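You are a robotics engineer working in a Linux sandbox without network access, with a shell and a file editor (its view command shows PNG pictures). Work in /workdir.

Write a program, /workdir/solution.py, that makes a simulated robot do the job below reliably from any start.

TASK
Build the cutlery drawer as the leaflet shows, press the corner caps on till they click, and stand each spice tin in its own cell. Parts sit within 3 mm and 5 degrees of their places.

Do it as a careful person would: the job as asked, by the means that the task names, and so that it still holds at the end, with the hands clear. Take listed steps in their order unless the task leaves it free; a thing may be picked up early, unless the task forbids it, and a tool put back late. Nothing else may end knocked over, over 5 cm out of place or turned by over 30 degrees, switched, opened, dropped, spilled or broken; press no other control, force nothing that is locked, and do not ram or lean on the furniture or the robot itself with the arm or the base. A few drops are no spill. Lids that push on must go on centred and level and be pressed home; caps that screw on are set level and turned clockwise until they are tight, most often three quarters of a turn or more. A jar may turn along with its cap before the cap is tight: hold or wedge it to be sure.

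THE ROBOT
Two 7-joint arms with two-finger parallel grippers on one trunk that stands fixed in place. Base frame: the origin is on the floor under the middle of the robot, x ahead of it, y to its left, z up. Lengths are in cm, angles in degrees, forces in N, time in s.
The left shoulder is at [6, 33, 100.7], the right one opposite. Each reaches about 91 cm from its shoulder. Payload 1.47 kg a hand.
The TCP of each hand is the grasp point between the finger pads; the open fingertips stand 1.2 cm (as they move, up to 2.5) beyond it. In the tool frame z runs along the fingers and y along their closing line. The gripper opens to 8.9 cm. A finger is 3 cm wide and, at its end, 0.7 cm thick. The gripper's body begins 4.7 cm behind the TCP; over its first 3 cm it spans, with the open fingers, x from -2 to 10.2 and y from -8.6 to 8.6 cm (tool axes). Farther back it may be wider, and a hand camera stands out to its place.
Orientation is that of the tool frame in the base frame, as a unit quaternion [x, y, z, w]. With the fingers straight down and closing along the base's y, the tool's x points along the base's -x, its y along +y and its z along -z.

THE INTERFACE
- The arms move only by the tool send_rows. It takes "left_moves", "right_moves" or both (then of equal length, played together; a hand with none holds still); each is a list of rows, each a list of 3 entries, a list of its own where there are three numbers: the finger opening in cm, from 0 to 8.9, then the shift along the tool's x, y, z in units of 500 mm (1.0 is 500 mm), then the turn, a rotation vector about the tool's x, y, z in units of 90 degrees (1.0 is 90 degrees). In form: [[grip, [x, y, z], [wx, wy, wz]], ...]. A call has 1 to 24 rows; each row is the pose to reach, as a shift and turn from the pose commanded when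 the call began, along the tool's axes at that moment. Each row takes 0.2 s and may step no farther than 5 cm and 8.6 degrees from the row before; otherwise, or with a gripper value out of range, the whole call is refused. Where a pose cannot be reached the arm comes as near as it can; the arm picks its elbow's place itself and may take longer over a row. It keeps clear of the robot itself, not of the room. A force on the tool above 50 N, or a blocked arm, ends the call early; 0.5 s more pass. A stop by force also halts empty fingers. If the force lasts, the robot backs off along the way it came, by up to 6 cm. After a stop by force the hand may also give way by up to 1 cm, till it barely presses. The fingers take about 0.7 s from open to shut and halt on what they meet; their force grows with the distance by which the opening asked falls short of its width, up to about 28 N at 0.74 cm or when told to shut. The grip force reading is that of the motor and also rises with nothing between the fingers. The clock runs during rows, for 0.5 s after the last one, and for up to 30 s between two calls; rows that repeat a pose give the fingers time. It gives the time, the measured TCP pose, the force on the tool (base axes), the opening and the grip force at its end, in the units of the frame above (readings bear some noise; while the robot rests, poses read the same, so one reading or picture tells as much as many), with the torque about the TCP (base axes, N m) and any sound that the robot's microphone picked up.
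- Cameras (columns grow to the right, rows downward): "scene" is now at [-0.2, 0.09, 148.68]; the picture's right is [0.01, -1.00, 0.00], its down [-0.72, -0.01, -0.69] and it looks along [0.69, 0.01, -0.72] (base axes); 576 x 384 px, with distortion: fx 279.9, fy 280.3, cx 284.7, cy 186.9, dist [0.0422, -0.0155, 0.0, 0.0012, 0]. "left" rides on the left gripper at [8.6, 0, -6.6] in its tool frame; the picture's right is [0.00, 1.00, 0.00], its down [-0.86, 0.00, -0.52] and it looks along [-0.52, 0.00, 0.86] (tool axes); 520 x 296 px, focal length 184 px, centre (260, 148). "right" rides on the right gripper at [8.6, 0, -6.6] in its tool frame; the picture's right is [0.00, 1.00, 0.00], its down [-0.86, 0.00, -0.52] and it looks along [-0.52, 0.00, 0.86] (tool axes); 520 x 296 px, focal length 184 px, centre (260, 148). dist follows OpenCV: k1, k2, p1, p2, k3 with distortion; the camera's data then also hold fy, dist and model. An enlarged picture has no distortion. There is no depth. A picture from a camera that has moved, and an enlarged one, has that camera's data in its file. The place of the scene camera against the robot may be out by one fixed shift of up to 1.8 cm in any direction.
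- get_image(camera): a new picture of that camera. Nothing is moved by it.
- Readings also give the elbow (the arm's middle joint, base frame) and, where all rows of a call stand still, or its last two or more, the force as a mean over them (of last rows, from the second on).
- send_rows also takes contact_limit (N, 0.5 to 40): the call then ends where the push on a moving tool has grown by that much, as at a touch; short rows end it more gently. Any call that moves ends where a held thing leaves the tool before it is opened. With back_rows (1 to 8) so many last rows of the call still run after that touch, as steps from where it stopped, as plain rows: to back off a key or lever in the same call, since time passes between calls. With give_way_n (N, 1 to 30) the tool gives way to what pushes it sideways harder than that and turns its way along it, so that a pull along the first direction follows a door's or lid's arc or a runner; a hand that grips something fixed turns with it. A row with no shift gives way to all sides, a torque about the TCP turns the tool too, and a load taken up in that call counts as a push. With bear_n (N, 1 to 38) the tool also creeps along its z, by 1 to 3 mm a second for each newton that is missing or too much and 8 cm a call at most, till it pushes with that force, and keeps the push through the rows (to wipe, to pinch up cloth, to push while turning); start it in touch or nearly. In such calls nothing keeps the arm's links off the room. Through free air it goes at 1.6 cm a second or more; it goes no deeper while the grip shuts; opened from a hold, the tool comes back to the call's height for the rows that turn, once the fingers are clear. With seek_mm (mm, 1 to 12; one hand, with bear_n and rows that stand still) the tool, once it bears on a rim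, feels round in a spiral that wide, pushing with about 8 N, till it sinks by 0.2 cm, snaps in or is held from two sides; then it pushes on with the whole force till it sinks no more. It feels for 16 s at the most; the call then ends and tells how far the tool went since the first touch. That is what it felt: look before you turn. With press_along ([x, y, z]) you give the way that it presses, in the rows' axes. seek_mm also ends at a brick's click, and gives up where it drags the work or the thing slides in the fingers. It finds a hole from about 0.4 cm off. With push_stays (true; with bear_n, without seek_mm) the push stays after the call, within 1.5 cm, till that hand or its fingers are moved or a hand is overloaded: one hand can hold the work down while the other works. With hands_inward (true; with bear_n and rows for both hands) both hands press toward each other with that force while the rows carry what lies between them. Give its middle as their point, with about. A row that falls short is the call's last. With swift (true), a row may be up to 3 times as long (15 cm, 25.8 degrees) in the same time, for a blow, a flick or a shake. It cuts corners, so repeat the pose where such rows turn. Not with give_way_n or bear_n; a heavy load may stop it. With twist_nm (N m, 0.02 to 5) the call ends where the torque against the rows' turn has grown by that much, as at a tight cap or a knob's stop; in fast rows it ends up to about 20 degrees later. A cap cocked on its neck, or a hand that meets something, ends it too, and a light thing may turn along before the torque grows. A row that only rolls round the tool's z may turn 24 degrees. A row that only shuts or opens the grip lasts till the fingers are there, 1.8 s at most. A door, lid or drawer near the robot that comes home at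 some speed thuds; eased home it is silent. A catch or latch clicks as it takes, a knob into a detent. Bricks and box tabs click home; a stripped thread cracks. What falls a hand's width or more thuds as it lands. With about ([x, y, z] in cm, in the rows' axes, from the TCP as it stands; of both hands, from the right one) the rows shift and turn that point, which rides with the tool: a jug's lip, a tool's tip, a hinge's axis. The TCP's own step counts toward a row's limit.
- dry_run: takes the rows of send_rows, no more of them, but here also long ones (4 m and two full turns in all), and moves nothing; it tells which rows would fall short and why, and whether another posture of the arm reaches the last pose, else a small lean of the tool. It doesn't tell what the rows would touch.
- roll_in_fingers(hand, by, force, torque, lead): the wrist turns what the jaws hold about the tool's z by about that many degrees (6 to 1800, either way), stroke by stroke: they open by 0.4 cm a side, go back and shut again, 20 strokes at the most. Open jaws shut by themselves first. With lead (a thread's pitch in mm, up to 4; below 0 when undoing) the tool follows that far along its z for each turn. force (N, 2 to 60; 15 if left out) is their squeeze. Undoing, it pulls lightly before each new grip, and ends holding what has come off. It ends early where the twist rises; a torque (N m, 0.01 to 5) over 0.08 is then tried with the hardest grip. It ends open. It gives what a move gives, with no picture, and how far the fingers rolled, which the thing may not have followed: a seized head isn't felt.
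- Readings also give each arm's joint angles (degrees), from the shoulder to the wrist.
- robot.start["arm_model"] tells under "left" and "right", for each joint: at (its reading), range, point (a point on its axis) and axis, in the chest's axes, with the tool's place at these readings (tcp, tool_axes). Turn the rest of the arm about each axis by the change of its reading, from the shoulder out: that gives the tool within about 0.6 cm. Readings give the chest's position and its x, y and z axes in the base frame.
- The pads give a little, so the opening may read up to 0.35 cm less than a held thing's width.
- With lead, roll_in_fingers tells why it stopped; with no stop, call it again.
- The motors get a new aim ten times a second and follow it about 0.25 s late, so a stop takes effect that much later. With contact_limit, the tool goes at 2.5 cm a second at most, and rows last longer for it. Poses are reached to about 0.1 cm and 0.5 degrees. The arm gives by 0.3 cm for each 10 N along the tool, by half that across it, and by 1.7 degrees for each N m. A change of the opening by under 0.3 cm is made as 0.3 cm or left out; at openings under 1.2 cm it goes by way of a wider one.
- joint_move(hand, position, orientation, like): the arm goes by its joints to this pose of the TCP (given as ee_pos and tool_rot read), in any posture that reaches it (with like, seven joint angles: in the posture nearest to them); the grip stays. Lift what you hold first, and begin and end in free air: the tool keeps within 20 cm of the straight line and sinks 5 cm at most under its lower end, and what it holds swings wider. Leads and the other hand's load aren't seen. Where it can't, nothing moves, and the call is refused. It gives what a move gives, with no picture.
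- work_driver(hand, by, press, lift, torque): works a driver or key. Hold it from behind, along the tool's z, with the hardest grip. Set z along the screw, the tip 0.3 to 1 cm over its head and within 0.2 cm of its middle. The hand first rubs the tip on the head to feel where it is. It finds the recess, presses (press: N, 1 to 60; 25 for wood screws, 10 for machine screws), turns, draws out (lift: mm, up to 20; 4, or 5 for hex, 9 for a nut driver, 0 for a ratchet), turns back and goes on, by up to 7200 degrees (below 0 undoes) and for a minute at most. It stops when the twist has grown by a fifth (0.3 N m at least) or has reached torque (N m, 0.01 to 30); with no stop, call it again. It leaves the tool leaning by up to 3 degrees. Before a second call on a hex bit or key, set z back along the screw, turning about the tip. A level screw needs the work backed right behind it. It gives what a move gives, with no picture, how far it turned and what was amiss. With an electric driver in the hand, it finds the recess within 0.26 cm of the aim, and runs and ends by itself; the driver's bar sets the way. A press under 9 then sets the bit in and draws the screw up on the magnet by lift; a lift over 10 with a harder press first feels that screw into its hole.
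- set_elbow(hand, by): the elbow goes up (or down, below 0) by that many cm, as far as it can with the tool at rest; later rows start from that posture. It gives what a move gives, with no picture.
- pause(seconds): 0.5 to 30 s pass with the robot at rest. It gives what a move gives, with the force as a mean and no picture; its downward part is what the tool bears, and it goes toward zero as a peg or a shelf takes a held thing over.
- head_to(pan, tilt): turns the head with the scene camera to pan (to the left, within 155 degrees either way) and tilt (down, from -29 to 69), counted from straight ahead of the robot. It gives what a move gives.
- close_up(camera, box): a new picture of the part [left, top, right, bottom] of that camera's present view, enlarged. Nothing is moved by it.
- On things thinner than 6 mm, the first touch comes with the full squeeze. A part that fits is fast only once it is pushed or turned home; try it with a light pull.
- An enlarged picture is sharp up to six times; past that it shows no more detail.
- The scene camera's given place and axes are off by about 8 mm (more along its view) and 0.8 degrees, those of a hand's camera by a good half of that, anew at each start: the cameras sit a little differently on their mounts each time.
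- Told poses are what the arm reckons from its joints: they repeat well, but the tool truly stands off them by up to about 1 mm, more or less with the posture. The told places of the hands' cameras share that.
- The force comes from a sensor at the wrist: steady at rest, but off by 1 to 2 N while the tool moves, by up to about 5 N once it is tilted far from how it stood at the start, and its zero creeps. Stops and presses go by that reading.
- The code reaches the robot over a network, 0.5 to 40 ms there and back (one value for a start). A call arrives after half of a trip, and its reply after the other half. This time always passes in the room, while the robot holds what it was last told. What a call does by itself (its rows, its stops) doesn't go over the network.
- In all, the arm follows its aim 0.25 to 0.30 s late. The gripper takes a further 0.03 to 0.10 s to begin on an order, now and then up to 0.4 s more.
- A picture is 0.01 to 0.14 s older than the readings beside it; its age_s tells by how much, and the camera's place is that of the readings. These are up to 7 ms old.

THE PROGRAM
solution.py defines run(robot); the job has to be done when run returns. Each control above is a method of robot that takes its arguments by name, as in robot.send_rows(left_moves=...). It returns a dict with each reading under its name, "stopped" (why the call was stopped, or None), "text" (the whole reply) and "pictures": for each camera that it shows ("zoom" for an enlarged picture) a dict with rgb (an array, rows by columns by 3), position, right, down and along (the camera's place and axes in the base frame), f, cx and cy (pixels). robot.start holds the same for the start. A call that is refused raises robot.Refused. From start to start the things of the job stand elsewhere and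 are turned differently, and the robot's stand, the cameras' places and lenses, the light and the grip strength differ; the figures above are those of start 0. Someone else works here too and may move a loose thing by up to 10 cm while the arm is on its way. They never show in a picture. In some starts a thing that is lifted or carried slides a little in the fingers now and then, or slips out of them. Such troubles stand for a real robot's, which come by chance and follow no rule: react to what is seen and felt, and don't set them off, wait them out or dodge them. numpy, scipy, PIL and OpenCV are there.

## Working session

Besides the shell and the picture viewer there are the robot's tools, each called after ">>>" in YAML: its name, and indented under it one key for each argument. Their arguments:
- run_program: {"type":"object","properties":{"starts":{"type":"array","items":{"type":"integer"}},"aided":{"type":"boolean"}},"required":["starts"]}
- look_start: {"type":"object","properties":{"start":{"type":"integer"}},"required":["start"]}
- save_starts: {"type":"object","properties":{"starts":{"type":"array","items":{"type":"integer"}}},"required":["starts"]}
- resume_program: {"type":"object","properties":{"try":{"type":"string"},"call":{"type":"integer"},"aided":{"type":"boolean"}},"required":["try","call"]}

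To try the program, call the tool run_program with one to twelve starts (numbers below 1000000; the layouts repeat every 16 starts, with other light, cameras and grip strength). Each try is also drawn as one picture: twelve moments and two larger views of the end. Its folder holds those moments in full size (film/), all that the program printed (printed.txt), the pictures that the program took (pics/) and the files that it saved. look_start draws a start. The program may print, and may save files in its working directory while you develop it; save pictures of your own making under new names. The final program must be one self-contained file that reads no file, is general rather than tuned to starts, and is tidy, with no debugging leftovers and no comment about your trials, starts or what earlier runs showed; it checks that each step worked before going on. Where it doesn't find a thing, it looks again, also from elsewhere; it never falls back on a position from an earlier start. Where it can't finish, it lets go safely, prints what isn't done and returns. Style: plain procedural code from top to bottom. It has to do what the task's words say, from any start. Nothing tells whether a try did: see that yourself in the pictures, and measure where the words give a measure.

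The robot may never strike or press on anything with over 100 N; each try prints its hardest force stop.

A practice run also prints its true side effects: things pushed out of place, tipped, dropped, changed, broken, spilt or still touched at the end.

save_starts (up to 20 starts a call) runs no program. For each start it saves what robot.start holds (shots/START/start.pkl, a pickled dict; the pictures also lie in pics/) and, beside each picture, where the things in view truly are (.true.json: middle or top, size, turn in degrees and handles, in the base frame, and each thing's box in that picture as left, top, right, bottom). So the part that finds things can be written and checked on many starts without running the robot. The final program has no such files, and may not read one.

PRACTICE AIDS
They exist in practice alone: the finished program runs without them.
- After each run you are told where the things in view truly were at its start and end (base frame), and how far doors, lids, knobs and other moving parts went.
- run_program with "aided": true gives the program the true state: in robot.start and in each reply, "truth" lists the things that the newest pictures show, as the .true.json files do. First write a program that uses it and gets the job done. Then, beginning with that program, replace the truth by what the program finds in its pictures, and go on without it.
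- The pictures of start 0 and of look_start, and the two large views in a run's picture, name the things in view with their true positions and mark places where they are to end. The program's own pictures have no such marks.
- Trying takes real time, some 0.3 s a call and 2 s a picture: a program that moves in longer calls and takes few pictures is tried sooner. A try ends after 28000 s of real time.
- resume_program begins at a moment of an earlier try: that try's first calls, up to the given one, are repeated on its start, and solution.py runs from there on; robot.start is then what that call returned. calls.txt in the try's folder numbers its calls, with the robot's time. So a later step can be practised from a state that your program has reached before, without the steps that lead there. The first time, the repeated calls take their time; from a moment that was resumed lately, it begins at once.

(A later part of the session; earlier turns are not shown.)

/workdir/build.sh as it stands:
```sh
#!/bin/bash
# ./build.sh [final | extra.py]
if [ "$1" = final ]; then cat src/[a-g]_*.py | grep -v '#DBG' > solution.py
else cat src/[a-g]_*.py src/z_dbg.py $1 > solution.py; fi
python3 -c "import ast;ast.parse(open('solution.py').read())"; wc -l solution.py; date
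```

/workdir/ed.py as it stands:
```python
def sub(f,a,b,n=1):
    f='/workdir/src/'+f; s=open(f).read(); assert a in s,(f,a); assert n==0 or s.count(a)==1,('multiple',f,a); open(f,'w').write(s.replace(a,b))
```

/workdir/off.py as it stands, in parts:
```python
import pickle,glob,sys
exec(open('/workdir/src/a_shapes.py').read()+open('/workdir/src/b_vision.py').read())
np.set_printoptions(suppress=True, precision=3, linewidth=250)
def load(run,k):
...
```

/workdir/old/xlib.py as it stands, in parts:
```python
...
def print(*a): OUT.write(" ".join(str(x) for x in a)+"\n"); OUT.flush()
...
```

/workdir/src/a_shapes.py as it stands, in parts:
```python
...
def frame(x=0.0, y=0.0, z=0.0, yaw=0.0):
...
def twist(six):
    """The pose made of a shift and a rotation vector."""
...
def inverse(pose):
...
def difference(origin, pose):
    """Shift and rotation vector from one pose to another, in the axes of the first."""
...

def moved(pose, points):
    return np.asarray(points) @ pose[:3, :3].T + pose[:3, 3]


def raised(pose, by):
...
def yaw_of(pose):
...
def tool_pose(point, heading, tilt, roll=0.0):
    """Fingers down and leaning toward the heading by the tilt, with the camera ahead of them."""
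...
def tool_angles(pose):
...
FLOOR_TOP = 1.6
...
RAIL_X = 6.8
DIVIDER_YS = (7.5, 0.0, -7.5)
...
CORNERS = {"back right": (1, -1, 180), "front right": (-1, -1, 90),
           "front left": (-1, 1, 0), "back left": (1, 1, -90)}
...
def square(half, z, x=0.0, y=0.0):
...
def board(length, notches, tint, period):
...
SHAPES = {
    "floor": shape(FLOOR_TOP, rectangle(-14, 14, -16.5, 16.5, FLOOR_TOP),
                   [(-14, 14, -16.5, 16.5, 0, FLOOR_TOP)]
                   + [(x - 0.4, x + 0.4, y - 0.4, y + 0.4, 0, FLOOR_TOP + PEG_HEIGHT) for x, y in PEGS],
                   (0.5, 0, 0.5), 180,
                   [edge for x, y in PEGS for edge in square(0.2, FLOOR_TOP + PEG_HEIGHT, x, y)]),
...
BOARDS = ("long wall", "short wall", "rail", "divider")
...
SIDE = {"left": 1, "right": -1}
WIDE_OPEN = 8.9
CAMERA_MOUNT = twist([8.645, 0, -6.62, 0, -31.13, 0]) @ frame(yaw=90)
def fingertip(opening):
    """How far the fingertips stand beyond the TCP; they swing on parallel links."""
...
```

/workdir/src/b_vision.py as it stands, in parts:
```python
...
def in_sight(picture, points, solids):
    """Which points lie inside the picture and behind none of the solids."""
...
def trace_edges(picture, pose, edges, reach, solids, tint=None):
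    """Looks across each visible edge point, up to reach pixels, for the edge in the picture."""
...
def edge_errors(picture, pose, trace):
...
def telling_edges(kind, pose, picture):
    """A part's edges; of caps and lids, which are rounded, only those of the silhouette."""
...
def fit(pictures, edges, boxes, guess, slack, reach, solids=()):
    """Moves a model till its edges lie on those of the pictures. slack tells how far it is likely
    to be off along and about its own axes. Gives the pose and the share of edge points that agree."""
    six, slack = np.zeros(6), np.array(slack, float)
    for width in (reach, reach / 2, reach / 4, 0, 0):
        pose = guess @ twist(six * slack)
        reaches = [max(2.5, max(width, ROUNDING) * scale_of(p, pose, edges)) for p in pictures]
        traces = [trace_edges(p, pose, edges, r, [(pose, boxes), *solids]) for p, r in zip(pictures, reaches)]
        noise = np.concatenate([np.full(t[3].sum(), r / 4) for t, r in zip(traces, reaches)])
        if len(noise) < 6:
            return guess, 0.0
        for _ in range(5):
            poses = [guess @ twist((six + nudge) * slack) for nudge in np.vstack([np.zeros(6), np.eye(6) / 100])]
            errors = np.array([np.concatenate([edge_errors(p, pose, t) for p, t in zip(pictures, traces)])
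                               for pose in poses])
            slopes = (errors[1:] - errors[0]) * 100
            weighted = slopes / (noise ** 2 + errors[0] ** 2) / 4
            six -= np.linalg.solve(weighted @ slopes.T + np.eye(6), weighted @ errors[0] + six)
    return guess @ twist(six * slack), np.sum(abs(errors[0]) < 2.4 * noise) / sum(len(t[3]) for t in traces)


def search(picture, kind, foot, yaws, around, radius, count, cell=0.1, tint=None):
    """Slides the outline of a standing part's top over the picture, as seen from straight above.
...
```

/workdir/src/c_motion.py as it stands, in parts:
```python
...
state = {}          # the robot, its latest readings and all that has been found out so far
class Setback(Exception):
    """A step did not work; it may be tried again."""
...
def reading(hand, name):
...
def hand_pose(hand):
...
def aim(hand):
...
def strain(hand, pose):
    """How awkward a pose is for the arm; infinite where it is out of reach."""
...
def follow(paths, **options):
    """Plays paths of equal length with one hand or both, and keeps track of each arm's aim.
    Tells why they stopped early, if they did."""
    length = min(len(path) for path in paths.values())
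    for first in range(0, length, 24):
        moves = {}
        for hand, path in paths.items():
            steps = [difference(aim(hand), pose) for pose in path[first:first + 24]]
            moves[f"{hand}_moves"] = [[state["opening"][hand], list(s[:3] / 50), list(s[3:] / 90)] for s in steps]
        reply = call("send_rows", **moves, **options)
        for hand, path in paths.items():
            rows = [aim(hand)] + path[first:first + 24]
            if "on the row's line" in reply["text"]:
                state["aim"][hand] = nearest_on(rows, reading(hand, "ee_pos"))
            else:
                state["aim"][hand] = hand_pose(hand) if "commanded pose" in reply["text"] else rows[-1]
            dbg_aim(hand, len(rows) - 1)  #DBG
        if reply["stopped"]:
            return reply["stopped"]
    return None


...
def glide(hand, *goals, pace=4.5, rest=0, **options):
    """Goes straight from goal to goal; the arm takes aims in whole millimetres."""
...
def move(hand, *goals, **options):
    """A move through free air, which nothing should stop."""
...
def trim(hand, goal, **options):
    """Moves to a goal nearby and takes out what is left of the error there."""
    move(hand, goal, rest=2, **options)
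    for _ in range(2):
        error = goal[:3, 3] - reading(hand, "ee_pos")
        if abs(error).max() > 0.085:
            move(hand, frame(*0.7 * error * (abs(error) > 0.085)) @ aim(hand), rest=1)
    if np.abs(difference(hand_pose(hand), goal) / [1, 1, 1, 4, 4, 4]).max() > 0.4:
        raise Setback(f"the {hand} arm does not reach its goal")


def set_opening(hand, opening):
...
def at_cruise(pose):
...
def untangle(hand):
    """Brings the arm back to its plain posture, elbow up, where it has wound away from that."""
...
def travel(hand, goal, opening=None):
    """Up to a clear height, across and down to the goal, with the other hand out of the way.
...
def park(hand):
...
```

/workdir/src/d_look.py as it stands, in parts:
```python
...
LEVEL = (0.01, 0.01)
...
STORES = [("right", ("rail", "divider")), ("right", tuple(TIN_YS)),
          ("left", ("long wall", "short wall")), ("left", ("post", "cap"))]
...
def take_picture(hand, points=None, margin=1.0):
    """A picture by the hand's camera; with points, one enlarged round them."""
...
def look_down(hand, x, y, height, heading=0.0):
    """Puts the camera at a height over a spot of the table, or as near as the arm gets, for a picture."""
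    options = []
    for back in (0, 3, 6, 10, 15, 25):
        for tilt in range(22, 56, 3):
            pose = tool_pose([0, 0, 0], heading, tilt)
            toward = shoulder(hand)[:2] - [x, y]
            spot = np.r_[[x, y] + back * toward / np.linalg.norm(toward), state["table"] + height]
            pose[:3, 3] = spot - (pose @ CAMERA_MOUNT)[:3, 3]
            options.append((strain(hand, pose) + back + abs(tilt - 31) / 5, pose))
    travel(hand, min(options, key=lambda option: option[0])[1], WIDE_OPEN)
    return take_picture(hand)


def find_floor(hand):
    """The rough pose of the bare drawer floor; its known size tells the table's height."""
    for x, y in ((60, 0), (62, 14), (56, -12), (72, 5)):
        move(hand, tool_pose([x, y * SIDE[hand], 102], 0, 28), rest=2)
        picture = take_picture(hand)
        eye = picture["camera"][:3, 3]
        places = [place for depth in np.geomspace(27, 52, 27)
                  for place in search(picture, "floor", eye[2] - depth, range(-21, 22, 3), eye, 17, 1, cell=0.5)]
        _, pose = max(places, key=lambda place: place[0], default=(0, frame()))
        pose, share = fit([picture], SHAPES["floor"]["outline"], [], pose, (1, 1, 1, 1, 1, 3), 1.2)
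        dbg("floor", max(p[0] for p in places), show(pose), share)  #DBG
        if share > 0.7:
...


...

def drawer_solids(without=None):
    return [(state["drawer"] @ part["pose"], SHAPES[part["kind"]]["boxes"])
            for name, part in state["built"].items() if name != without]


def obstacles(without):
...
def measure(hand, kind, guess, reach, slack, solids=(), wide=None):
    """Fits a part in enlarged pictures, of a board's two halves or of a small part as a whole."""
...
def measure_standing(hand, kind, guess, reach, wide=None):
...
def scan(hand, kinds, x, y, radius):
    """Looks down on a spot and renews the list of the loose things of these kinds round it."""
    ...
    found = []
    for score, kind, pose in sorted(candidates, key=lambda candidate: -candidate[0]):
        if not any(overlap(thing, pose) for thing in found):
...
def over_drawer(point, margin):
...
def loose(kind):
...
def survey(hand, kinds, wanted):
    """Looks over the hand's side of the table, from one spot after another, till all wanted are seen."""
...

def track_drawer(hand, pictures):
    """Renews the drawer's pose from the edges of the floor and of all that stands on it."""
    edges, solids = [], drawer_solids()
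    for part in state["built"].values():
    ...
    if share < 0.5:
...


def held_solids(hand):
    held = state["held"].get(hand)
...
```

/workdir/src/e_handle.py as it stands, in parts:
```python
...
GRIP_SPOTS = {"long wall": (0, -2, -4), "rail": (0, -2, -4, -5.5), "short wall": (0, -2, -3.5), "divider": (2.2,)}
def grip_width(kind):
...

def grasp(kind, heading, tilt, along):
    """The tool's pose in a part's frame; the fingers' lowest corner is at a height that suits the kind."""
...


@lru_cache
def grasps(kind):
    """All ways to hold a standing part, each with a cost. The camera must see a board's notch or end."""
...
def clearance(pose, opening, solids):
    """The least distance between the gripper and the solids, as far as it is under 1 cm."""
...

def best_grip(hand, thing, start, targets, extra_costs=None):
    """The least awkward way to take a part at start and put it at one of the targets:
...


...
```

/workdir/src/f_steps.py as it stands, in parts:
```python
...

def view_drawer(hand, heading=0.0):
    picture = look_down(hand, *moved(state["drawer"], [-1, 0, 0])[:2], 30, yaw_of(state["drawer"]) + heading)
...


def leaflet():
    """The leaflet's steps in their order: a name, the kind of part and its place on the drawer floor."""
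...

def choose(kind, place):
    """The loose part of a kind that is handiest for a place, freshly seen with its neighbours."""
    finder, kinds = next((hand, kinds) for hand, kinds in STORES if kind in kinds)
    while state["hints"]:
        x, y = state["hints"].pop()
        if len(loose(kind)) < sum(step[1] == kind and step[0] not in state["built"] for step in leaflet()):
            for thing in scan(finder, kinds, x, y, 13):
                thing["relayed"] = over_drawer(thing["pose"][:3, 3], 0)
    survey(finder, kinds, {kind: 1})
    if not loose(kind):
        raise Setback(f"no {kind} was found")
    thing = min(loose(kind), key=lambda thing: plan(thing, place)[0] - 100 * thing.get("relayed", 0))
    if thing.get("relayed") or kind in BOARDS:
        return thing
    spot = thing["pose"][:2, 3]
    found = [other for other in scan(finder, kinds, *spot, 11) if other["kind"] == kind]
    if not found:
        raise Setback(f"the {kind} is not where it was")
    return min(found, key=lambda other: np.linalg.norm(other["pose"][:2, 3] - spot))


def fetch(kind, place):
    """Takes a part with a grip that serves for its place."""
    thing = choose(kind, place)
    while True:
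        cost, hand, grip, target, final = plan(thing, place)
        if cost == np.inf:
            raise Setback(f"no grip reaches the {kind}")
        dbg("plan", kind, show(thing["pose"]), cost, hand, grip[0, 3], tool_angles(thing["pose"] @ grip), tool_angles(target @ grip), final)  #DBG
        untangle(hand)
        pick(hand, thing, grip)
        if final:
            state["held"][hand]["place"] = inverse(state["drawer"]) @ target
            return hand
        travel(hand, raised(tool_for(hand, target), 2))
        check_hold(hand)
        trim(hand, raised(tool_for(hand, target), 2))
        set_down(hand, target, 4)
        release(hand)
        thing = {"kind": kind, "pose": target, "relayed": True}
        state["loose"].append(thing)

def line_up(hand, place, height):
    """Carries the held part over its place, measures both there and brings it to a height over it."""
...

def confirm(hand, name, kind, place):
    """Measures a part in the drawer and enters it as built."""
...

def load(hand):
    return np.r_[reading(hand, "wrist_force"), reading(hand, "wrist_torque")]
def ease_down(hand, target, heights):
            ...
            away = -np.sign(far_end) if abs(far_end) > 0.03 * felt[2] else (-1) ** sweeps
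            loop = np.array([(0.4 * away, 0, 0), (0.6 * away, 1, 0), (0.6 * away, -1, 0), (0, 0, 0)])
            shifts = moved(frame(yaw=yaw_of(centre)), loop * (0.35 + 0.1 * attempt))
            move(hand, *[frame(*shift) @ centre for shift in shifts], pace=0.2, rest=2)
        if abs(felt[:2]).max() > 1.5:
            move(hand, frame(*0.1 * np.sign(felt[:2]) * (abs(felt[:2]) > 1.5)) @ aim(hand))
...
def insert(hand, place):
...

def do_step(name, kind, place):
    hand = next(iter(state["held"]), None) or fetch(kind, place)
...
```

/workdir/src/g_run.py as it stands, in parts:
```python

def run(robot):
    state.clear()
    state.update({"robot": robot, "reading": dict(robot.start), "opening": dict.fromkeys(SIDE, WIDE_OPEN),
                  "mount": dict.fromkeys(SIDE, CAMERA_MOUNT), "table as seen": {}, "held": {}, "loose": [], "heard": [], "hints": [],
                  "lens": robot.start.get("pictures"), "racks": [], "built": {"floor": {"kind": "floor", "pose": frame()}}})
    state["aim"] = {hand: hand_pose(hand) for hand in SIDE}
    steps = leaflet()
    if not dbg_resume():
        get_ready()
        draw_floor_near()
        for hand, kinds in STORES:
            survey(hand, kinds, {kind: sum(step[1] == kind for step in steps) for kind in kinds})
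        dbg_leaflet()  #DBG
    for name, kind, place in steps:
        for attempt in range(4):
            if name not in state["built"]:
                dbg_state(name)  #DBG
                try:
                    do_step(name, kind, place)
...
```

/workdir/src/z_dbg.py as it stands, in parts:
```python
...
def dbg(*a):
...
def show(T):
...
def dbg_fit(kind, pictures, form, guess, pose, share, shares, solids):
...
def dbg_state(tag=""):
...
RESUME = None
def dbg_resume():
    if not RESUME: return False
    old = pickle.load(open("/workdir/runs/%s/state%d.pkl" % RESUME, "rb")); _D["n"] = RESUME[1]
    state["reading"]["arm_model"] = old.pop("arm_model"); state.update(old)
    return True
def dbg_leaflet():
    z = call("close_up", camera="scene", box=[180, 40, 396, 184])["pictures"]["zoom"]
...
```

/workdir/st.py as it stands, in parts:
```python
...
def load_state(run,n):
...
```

View /workdir/m1.png

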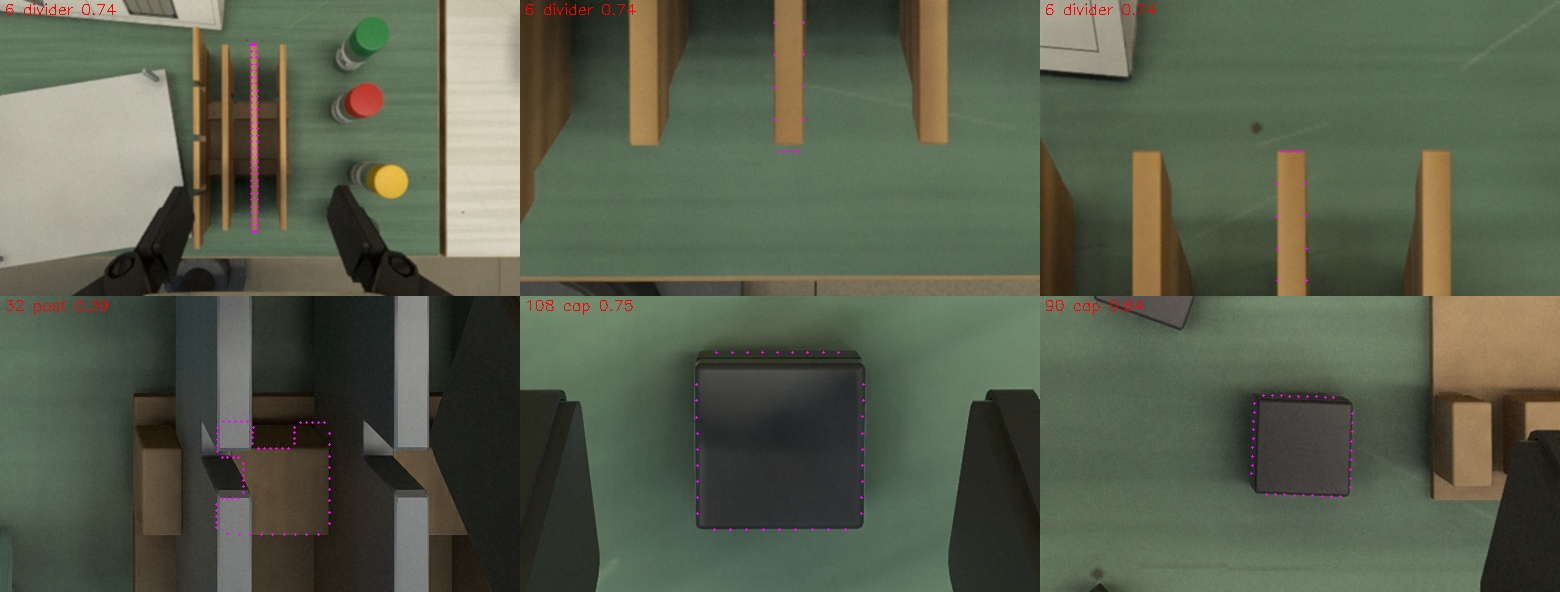

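```bash
cd /workdir && cat > t1.py <<'E'
from off import *
import re,collections
D=collections.defaultdict(list)
for run in ('019_start0','019_start1','019_start2','019_start4'):
  for m in re.finditer(r'fit#(\d+) (divider|rail|long wall|short wall)',open(f'runs/{run}/out.txt').read()):
    k=int(m.group(1))
    if k>30: continue
    kind,pics,form,guess,pose,solids=load(run,k)
    e=SHAPES[kind]['outline']; e=e[abs(e[:,4])>.9]
    out={}
    for p in pics[1:]:
        for x in np.unique(e[:,0].round(2)):
            ee=e[abs(e[:,0]-x)<.01]
            t=trace_edges(p,pose,ee,10,[])
            if t[3].sum()<3: continue
            e0=np.median(edge_errors(p,pose,t)); e1=np.median(edge_errors(p,pose@frame(.1),t))
            out[x]=x-.1*e0/(e1-e0)
    if len(out)>=2 and min(out)==-max(out):
        c=(out[min(out)]+out[max(out)])/2
        D[kind].append((round(out[max(out)]-out[min(out)],2),round(pose[0,3]+c,2),[round(v-c,2) for x,v in out.items() if abs(x)<11]))
for k,v in D.items(): print(k,np.median([a[0] for a in v]),[(float(a),float(b),list(map(float,c))) for a,b,c in v])
E
python3 t1.py
```

```text
divider 25.6 [(25.63, 69.4, []), (25.64, 69.42, []), (25.6, 69.4, []), (25.6, 69.39, []), (25.61, 69.41, []), (25.62, 69.45, []), (25.57, 69.65, []), (25.76, 69.5, []), (25.6, 69.49, []), (25.75, 65.88, []), (25.6, 69.5, []), (25.61, 69.5, []), (25.6, 69.49, []), (25.63, 69.44, []), (25.6, 69.47, []), (25.57, 69.46, []), (25.59, 69.41, [])]
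rail 30.595 [(30.62, 69.43, []), (30.58, 69.42, []), (30.6, 69.5, []), (30.59, 69.48, [])]
short wall 23.380000000000003 [(23.42, 69.66, []), (23.32, 69.52, []), (23.39, 69.59, []), (23.42, 69.43, []), (23.37, 70.06, []), (23.36, 69.44, []), (23.4, 69.43, []), (23.43, 69.52, []), (23.36, 69.52, []), (23.34, 69.46, []), (23.35, 69.49, []), (23.42, 69.44, [])]
long wall 28.39 [(28.38, 69.63, []), (28.37, 69.58, []), (28.42, 69.41, []), (28.41, 69.41, []), (28.39, 69.49, []), (28.39, 69.46, []), (28.4, 69.43, []), (28.39, 69.43, [])]
```

```bash
cd /workdir && python3 - <<'E'
from ed import sub
for a,b in ((28.5,28.4),(23.5,23.4),(30.8,30.6),(25.8,25.6)): sub('a_shapes.py',f'board({a},',f'board({b},')
s=open('src/e_handle.py').read()
head=s[:s.index('def grasp(')]
mid=s[s.index('@lru_cache\ndef gripper_points'):s.index('def best_grip')]
open('src/e_handle.py','w').write(head+'''def grasp(kind, heading, tilt, along, lowest):
    """The tool's pose in a part's frame, with the fingers' lowest corner at the given height."""
    pose = tool_pose([0, 0, 0], 0, tilt)
    pose[:3, 3] = [along - pose[0, 2], 0, lowest - moved(pose, [-1.5, 0, fingertip(grip_width(kind))])[2]]
    return frame(yaw=heading) @ pose


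@lru_cache
def grasps(kind):
    """All ways to hold a standing part, each with a cost. The camera must see a board's notch or end."""
    if kind in BOARDS:
        return [(1.5 * abs(along) + abs(tilt - 36) / 5, grasp(kind, 0, tilt, along, 2.9))
                for along in GRIP_SPOTS[kind] for tilt in range(36, 55, 3)]
    spots = {"post": [(0, 0, 3.0), (4, 0, 4.2)], "cap": [(0, 0, 0.3), (6, 0.8, 0.3)]}.get(kind, [(0, 0, 6.3)])
    return [(cost + abs(tilt - 22) / 15, grasp(kind, heading, tilt, along, lowest)) for cost, along, lowest in spots
            for heading in range(0, 360, 15 if kind in TIN_YS else 90) for tilt in range(0, 71, 5)]


'''+mid+'''def best_grip(hand, kind, start, targets, solids):
    """The least awkward way to take a part at start and put it at one of the targets, which are pairs
    of an extra cost and a pose: (cost, hand, grasp, target), with an infinite cost where there is none."""
    options = []
    for cost, grip in grasps(kind):
        cost += strain(hand, start @ grip)
        if cost < np.inf:
            options += [(cost + strain(hand, target @ grip) + extra, grip, target) for extra, target in targets]
    best, crowding = (np.inf, hand, None, None), {}
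    for cost, grip, target in sorted(options, key=first):
        for pose in (start @ grip, target @ grip):
            if cost < best[0]:
                key = (pose.round(1) + 0.0).tobytes()
                if key not in crowding:
                    room = clearance(pose, grip_width(kind) + 0.8, solids)
                    failures = sum(is_near(blocked, pose, 1, 7) for blocked in state["blocked"])
                    crowding[key] = np.inf if room < 0.1 else 12 * max(0, 0.7 - room) + 10 * failures
                cost += crowding[key]
        if cost < best[0]:
            best = cost, hand, grip, target
    return best


def same_places(kind, pose):
    return [(0, pose @ frame(yaw=yaw)) for yaw in range(0, 360, max(SHAPES[kind]["period"], 15))]


def plan(thing, place):
    """How to bring a part to its place in the drawer: (cost, hand, grasp, target, is it the place).
    Where one grip won't do, a post or cap is first stood in the middle of the drawer floor."""
    def best(start, targets):
        return min((best_grip(hand, thing["kind"], start, targets, solids) for hand in SIDE), key=first)

    solids, places = obstacles(thing), same_places(thing["kind"], state["drawer"] @ place)
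    direct = best(thing["pose"], places)
    if direct[0] > 12 and thing["kind"] in ("post", "cap"):
        spots = [state["drawer"] @ frame(-1, 0, FLOOR_TOP, yaw) for yaw in range(0, 360, 30)]
        relay = best(thing["pose"], [(best(spot, places)[0] + 6, spot) for spot in spots])
        if relay[0] < direct[0]:
            return *relay, False
    return *direct, True


# ---------------------------------------------------------------- taking and carrying

IN_PLANE = np.array([1, 0, 1, 0, 1, 0])     # the ways in which a part can slide between the pads


def pick(hand, thing, grip):
    """Looks once more from just above a thing, takes it and lifts it."""
    kind, width = thing["kind"], grip_width(thing["kind"])
    hover = 4.5 if kind in BOARDS or kind == "post" else 3.5
    state["loose"] = [other for other in state["loose"] if other is not thing]
    state["hints"] = [thing["pose"][:2, 3]]
    travel(hand, raised(thing["pose"] @ grip, hover), width + (1.0 if kind in BOARDS else 2.0))
    pose, share = measure_standing(hand, kind, thing["pose"], 0.4)
    if share < 0.65:
        raise Setback(f"the {kind} is not where it was")
    goal = frame(*pose[:3, 3], yaw_of(pose)) @ grip
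    if kind in BOARDS:
        goal[:2, 3] = (pose @ grip)[:2, 3]
    else:
        set_opening(hand, width + 0.8)
    state["blocked"].append(goal)
    move(hand, raised(goal, hover))
    trim(hand, goal, contact_limit=6)
    set_opening(hand, 0)
    if abs(reading(hand, "opening") - width + 0.1) > 0.4:
        set_opening(hand, width + 1.2)
        raise Setback(f"the fingers did not get hold of the {kind}")
    state["blocked"].pop()
    pose = inverse(grip @ twist(difference(goal, hand_pose(hand)) * IN_PLANE))
    state["held"][hand] = {"kind": kind, "pose": pose, "origin": goal @ inverse(grip),
                           "as seen": fit_held(kind, picture_of_held(hand, kind, pose), pose)[0]}
    dbg("picked", kind, reading(hand, "opening"), reading(hand, "gripper_force"))  #DBG
    move(hand, raised(aim(hand), 3), pace=1.0)


def landmark(kind):
    """The point of a held part at which the hand's camera looks."""
    return [{"divider": 12.8, "short wall": RAIL_X}.get(kind, DIVIDER_YS[0] * (kind in BOARDS)), 0, SHAPES[kind]["height"]]


def picture_of_held(hand, kind, pose):
    points = landmark(kind) if kind in BOARDS else SHAPES[kind]["edges"][:, :3]
    return take_picture(hand, moved(hand_pose(hand) @ pose, points), 2.5 if kind in BOARDS else 1.2)


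def fit_held(kind, picture, guess):
    """The pose of a held part in the tool's frame, and the share of its edges that agree with it."""
    form, tool = SHAPES[kind], picture["fingers"][0]
    slack = (0.3, 0.05, 0.3, 0.02, 0.02, 0.3) if kind in BOARDS else (0.3, 0.05, 0.3, 0.2, 2, 0.3)
    pose, share = fit([picture], telling_edges(kind, tool @ guess, picture), form["boxes"], tool @ guess, slack, 0.4)
    dbg_fit("held " + kind, [picture], form, tool @ guess, pose, share, [], [])  #DBG
    return inverse(tool) @ pose, share


def still_holds(hand):
    return reading(hand, "opening") > grip_width(state["held"][hand]["kind"]) - 0.5


def check_hold(hand):
    """Looks whether the held part has slid in the fingers, and renews its pose there."""
    held = state["held"][hand]
    kind = held["kind"]
    if not still_holds(hand):
        raise Setback(f"the {kind} has left the fingers")
    picture = picture_of_held(hand, kind, held["pose"])
    seen, share = fit_held(kind, picture, held["as seen"])
    slide = np.linalg.norm((moved(seen, landmark(kind)) - moved(held["as seen"], landmark(kind)))[::2])
    dbg("hold", kind, "slide", slide, share, difference(held["as seen"], seen))  #DBG
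    if slide < 0.15 and share > 0.7:
        held["pose"] = twist(difference(seen @ inverse(held["pose"]), frame()) * IN_PLANE) @ seen
        return
    if kind in BOARDS:
        raise Setback(f"the {kind} has slid in the fingers")
    guesses = [(drop / 30 + abs(turn) / 300, frame(z=1) @ twist([0, 0, 0, 0, turn, 0]) @ frame(z=-1) @ held["pose"] @ frame(z=-drop))
               for drop in (0, 0.6, 1.2, 1.8) for turn in (0, -10, 10)]
    fits = [(*fit_held(kind, picture, guess), doubt) for doubt, guess in guesses]
    seen, share, _ = max(fits, key=lambda found: found[1] - found[2])
    dbg("SLID", kind, share, difference(held["as seen"], seen))  #DBG
    if share < 0.7:
        raise Setback(f"the {kind} has slid in the fingers")
    held["pose"], held["as seen"] = seen @ inverse(held["as seen"]) @ held["pose"], seen


def tool_for(hand, target):
    return target @ inverse(state["held"][hand]["pose"])


def release(hand):
    held = state["held"].pop(hand)
    set_opening(hand, grip_width(held["kind"]) + 0.9)
    move(hand, raised(aim(hand), 4.5), pace=1.5, rest=3)


def gap_to(hand, target):
    return hand_pose(hand)[2, 3] - tool_for(hand, target)[2, 3]


def lower(hand, target, height, **options):
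    """Moves the held part straight down to a height over the target."""
    return glide(hand, raised(aim(hand), tool_for(hand, target)[2, 3] + height - aim(hand)[2, 3]), **options)


def set_down(hand, target, force):
    """Lowers the held part till it bears on something. Tells how far above the target it then is."""
    if gap_to(hand, target) < 0.7 or not lower(hand, target, 0.5, pace=0.35, contact_limit=force):
        lower(hand, target, -0.3 - 0.05 * force, pace=0.1, contact_limit=force)
    dbg("set_down", gap_to(hand, target), reading(hand, "wrist_force"))  #DBG
    return gap_to(hand, target)


def sweep(hand, centre, away, size):
    """Rubs the held part to and fro on what it bears on, so that it finds the gap."""
    loop = np.array([(0.4 * away, 0, 0), (0.6 * away, 1, 0), (0.6 * away, -1, 0), (0, 0, 0)])
    shifts = moved(frame(yaw=yaw_of(centre)), loop * size)
    move(hand, *[frame(*shift) @ centre for shift in shifts], pace=0.2, rest=2)


def put_back(hand):
    """Stands the held part where it was taken from, to be gripped afresh."""
    held = state["held"][hand]
    above = at_cruise(tool_for(hand, held["origin"]))
    move(hand, raised(at_cruise(aim(hand)), 5), pace=1.5)
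    travel(hand, raised(above, 5))
    trim(hand, raised(tool_for(hand, held["origin"]), 7))
    if set_down(hand, held["origin"], 8) > 0.8 and held["kind"] in BOARDS:
        sweep(hand, raised(aim(hand), -0.2), 0, 0.35)
        set_down(hand, held["origin"], 10)
    release(hand)
''')
sub('a_shapes.py','''def moved(pose''','''def is_near(pose, other, distance, angle):
    return np.all(abs(difference(pose, other)) < [distance] * 3 + [angle] * 3)


def first(pair):
    return pair[0]


def moved(pose''')
sub('c_motion.py','np.abs(difference(hand_pose(hand), goal) / [1, 1, 1, 4, 4, 4]).max() > 0.4','not is_near(hand_pose(hand), goal, 0.4, 1.6)')
sub('c_motion.py','for first in range(0, length, 24)','for begin in range(0, length, 24)')
sub('c_motion.py','path[first:first + 24]','path[begin:begin + 24]',0)
sub('d_look.py','key=lambda option: option[0]','key=first')
sub('d_look.py','key=lambda place: place[0]','key=first')
sub('d_look.py','key=lambda candidate: -candidate[0]','key=first, reverse=True')
sub('d_look.py','''def drawer_solids(without=None):''','''def drawer_solids(*without):''')
sub('d_look.py','if name != without]','if name not in without]')

s=open('src/f_steps.py').read()
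def rep(a,b,new):
    global s
    i=s.index(a); j=s.index(b,i) if b else len(s)
    s=s[:i]+new+s[j:]
rep('def view_drawer','def leaflet','''def view_drawer(hand):
    """Looks down on the drawer and finds it again, also where it has been moved."""
    picture = look_down(hand, *state["drawer"][:2, 3] - [1, 0], 32, yaw_of(state["drawer"]))
    places = search(picture, "floor", state["table"], yaw_of(state["drawer"]) + np.arange(-30, 31, 2),
                    state["drawer"][:2, 3], 14, 1, cell=0.4)
    guesses = [pose @ frame(x, y) for _, pose in places for x in (0, -1.5, 1.5) for y in (0, -1.5, 1.5)]
    track_drawer(hand, [picture], guesses)


''')
rep('def choose','def line_up','''def choose(kind, place):
    """The loose part of a kind that is handiest for a place, freshly seen with its neighbours.
    One that has ended up in the drawer comes first."""
    finder, kinds = next((hand, kinds) for hand, kinds in STORES if kind in kinds)
    wanted = sum(step[1] == kind and step[0] not in state["built"] for step in leaflet())
    while state["hints"] and len(loose(kind)) < wanted:
        scan(finder, kinds, *state["hints"].pop(0), 7 if kind in BOARDS else 13)
    survey(finder, kinds, {kind: 1})
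    if not loose(kind):
        raise Setback(f"no {kind} was found")
    thing = min(loose(kind), key=lambda thing: plan(thing, place)[0] - 100 * over_drawer(thing["pose"][:3, 3], 0))
    if over_drawer(thing["pose"][:3, 3], 0) or kind in BOARDS:
        return thing
    spot = thing["pose"][:2, 3]
    found = [other for other in scan(finder, kinds, *spot, 12.5) if other["kind"] == kind]
    if not found:
        raise Setback(f"the {kind} is not where it was")
    return min(found, key=lambda other: np.linalg.norm(other["pose"][:2, 3] - spot))


def fetch(kind, place):
    """Takes a part with a grip that serves for its place. Tells the hand, and the place as turned to suit it."""
    thing = choose(kind, place)
    for _ in range(4):
        cost, hand, grip, target, final = plan(thing, place)
        if cost == np.inf:
            break
        dbg("plan", kind, show(thing["pose"]), cost, hand, grip[:3, 3], tool_angles(thing["pose"] @ grip), tool_angles(target @ grip), final)  #DBG
        untangle(hand)
        pick(hand, thing, grip)
        if final:
            return hand, inverse(state["drawer"]) @ target
        travel(hand, raised(tool_for(hand, target), 3))
        check_hold(hand)
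        trim(hand, raised(tool_for(hand, target), 1.5))
        set_down(hand, target, 4)
        release(hand)
        thing = {"kind": kind, "pose": target}
        state["loose"].append(thing)
    raise Setback(f"no grip reaches the {kind}")


''')
rep('def confirm','def load','''def locate(hand, name, kind, place):
    """How far a part in the drawer is off its place."""
    slack = (0.15, 0.1, 0.05, 0.1, 0.1, 0.3) if kind in BOARDS else (0.2, 0.2, 0.1, 0.1, 0.1, 6)
    pose, share = measure(hand, kind, state["drawer"] @ place, 0.3, slack, drawer_solids(name))
    dbg("locate", name, difference(state["drawer"] @ place, pose), share)  #DBG
    if share < 0.6 or not is_near(state["drawer"] @ place, pose, 0.4, 10):
        raise Setback("it is not seen in its place")
    return difference(state["drawer"] @ place, pose)


''')
rep('            loop = np.array','        if abs(felt[:2]).max()','''            sweep(hand, centre, away, 0.35 + 0.1 * attempt)
''')
rep('def do_step',None,'''def fit_part(name, kind, place):
    hand, place = fetch(kind, place)
    insert(hand, place)
    set_opening(hand, grip_width(kind) + 2.4)
    try:
        locate(hand, name, kind, place)
    except Setback:
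        state["hints"] = [hand_pose(hand)[:2, 3]]
        view_drawer(hand)
        locate(hand, name, kind, place)
    state["built"][name] = {"kind": kind, "pose": place}
    state["hints"] = []


def square_corner(corner):
    """A post has some play on its peg; where it has turned, a pinch on its cap sets it square."""
    name = f"{corner} cap"
    place, width = state["built"][name]["pose"], grip_width("cap")
    pose, solids = state["drawer"] @ place, drawer_solids(name, f"{corner} post")
    cost, hand, grip, _ = min((best_grip(hand, "cap", pose, [(0, pose)], solids) for hand in SIDE), key=first)
    if cost == np.inf:
        raise Setback("no grip reaches it")
    dbg("square", corner, cost, hand, tool_angles(pose @ grip))  #DBG
    untangle(hand)
    travel(hand, raised(pose @ grip, 4.5), width + 2.4)
    for _ in range(4):
        track_drawer(hand, [take_picture(hand)])
        if abs(locate(hand, name, "cap", place)[5]) < 2:
            return
        set_opening(hand, width + 0.8)
        trim(hand, state["drawer"] @ place @ grip, contact_limit=6)
        set_opening(hand, 0)
        set_opening(hand, width + 0.8)
        move(hand, raised(aim(hand), 4.5), pace=1.5)
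        set_opening(hand, width + 2.4)
    raise Setback("it does not stay square")


def recover():
    """Frees both hands after a setback and looks where the drawer is."""
    for hand in SIDE:
        if hand in state["held"] and not still_holds(hand):
            del state["held"][hand]
            state["hints"] += [state["drawer"][:2, 3], hand_pose(hand)[:2, 3]]
            dbg("DROPPED")  #DBG
        if hand in state["held"]:
            put_back(hand)
        if "table" in state:
            move(hand, at_cruise(aim(hand)), pace=1.5)
    if len(state["table as seen"]) == 2:
        view_drawer(min(SIDE, key=lambda hand: abs(hand_pose(hand)[1, 3])))


def achieve(name, action, *arguments):
    """Does a step, and after a setback does it again. Tells whether it worked."""
    for attempt in range(7):
        try:
            if attempt:
                recover()
            dbg_state(name)  #DBG
            action(*arguments)
            return True
        except Setback as trouble:
            print(f"{name}: {trouble}"[:90])
            dbg("SETBACK", name, trouble)  #DBG
    return False


def find_parts():
    for hand, kinds in STORES:
        survey(hand, kinds, {kind: sum(step[1] == kind for step in leaflet()) for kind in kinds})
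    dbg_leaflet()  #DBG


def finish():
    if state["held"]:
        recover()
    for hand in SIDE:
        park(hand)
''')
open('src/f_steps.py','w').write(s)

sub('d_look.py','''def track_drawer(hand, pictures):''','''def track_drawer(hand, pictures, other_guesses=()):''')
s=open('src/d_look.py').read()
rep('    edges, solids = [], drawer_solids()','def held_solids','''    edges = []
    for part in state["built"].values():
        own = SHAPES[part["kind"]]["edges" if part["kind"] == "floor" else "outline"]
        edges.append(np.c_[moved(part["pose"], own[:, :3]), own[:, 3:] @ part["pose"][:3, :3].T])
    edges = np.vstack(edges)
    for guess in (state["drawer"], *other_guesses):
        guess = frame(*guess[:2, 3], state["table as seen"][hand], yaw_of(guess))
        solids = [(guess @ part["pose"], SHAPES[part["kind"]]["boxes"]) for part in state["built"].values()]
        seen = edges[np.any([in_sight(p, moved(guess, edges[:, :3]), solids) for p in pictures], axis=0)]
        pose, share = fit(pictures, seen, [], guess, (0.3, 0.3, 0.03, *LEVEL, 1), 0.5, held_solids(hand))
        dbg_fit("drawer", pictures, {"edges": seen, "boxes": []}, guess, pose, share, [], held_solids(hand))  #DBG
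        if share > 0.7:
            state["drawer"] = pose
            return
    raise Setback("the drawer is not where it was")


''')
open('src/d_look.py','w').write(s)
sub('b_vision.py','''    six, slack = np.zeros(6), np.array(slack, float)
''','''    six, slack = np.zeros(6), np.array(slack, float)
    if not len(edges):
        return guess, 0.0
''')
open('src/g_run.py','w').write('''

def run(robot):
    state.clear()
    state.update({"robot": robot, "reading": dict(robot.start), "lens": robot.start.get("pictures"),
                  "opening": dict.fromkeys(SIDE, WIDE_OPEN), "mount": dict.fromkeys(SIDE, CAMERA_MOUNT),
                  "table as seen": {}, "held": {}, "loose": [], "racks": [], "heard": [], "hints": [], "blocked": [],
                  "built": {"floor": {"kind": "floor", "pose": frame()}}})
    state["aim"] = {hand: hand_pose(hand) for hand in SIDE}
    steps = [("finding the floor", get_ready), ("drawing the floor near", draw_floor_near), ("finding the parts", find_parts)]
    steps += [(name, fit_part, name, kind, place) for name, kind, place in leaflet()]
    steps += [(f"squaring the {corner} corner", square_corner, corner) for corner in CORNERS]
    steps = dbg_resume(steps)  #DBG
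    while steps and achieve(*steps[0]):
        steps.pop(0)
    achieve("clearing the hands", finish)
    print("Not done: " + ", ".join(step[0] for step in steps) if steps else "The drawer is built and filled.")
''')
sub('z_dbg.py','''def dbg_resume():
    if not RESUME: return False''','''def dbg_resume(steps):
    if not RESUME: return steps''')
sub('z_dbg.py','''state.update(old)
    return True''','''state.update(old)
    return [s for s in steps[3:] if s[0] not in state["built"]][:STEPS]
STEPS = 99''')
E
./build.sh; python3 -m pyflakes solution.py 2>/dev/null | head
cat > t1.py <<'E'
from st import *
import time
load_state('019_start1',848); state['blocked']=[]
n,k,p=leaflet()[-1]; state['built'][n]={'kind':k,'pose':p}
for corner in CORNERS:
    name=f"{corner} cap"; pose=state['drawer']@state['built'][name]['pose']; solids=drawer_solids(name,f"{corner} post")
    c,h,g,_=min((best_grip(hand,'cap',pose,[(0,pose)],solids) for hand in SIDE),key=first)
    print(corner,c,h,g[:3,3],tool_angles(pose@g),clearance(pose@g,3.5,solids))
for run,n in (('019_start0',222),):
    load_state(run,n); state['blocked']=[]
    for t in loose('post'):
        t0=time.time();c,h,g,T,f=plan(t,leaflet()[3][2]); print(show(t['pose']),c,h,g[:3,3],tool_angles(t['pose']@g),f,clearance(t['pose']@g,3.4,obstacles(t)),time.time()-t0)
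load_state('019_start1',750); state['blocked']=[]
for n,k,p in leaflet()[-4:]:
    t=loose(k)[0];t0=time.time();c,h,g,T,f=plan(t,p); print(k,c,h,g[:3,3],tool_angles(t['pose']@g),tool_angles(T@g),clearance(T@g,5.2,obstacles(t)),time.time()-t0)
    state['built'][n]={'kind':k,'pose':p}
E
python3 t1.py
```

```text
1298 solution.py
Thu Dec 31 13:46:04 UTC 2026
back right 20.777476021203483 right [0.   0.09 3.12] [ 8.81 45.   -0.  ] 0.1481607213387437
front right 0.13333333333333333 left [-0.34  0.    3.14] [-81.19  20.    -0.  ] 0.7738811967839561
front left 0.13333333333333333 right [-0.34  0.    3.14] [ 8.81 20.   -0.  ] 0.7738811967839874
back left 12.341868196859853 left [0.   0.82 2.95] [-81.19  55.    -0.  ] 0.3303622476218775
(91.09 38.10 74.08 y34.5) 8.28343610022822 left [-0.77  0.    5.75] [34.53 50.    0.  ] True 0.6780910499645844 0.018184661865234375
paprika 3.2955048316321665 right [-0.77  0.    8.96] [-4.39 50.    0.  ] [38.79 50.    0.  ] 0.5740758055327395 0.18675470352172852
turmeric 4.2996344934228325 right [-0.2   0.74  8.96] [-75.14  50.    -0.  ] [38.79 50.    0.  ] 0.5740758055327274 0.19762039184570312
basil 3.296559652844306 right [-0.77  0.    8.96] [-1.86 50.   -0.  ] [38.79 50.    0.  ] 0.5740758055327386 0.12569189071655273
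pepper 3.699246692233517 right [-0.5  -0.5   9.02] [38.26 45.   -0.  ] [-21.21  45.    -0.  ] 0.5137482902097537 0.29502439498901367
```

```bash
cd /workdir && python3 - <<'E'
from ed import sub
sub('e_handle.py','(6, 0.8, 0.3)]','(4, 0.8, 0.6)]')
E
python3 t1.py | head -4; ./build.sh; df -h . | tail -1; du -sh runs
```

```text
back right 13.959655036153201 right [0.  0.3 3.5] [ 8.81 30.   -0.  ] 0.31015019862726056
front right 0.13333333333333333 left [-0.34  0.    3.14] [-81.19  20.    -0.  ] 0.7738811967839561
front left 0.13333333333333333 right [-0.34  0.    3.14] [ 8.81 20.   -0.  ] 0.7738811967839874
back left 12.341868196859853 left [0.   0.82 2.95] [-81.19  55.    -0.  ] 0.3303622476218775
1298 solution.py
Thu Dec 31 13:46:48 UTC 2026
/dev/vda        252G  2.4G   79G   3% /
1.1G	runs
```

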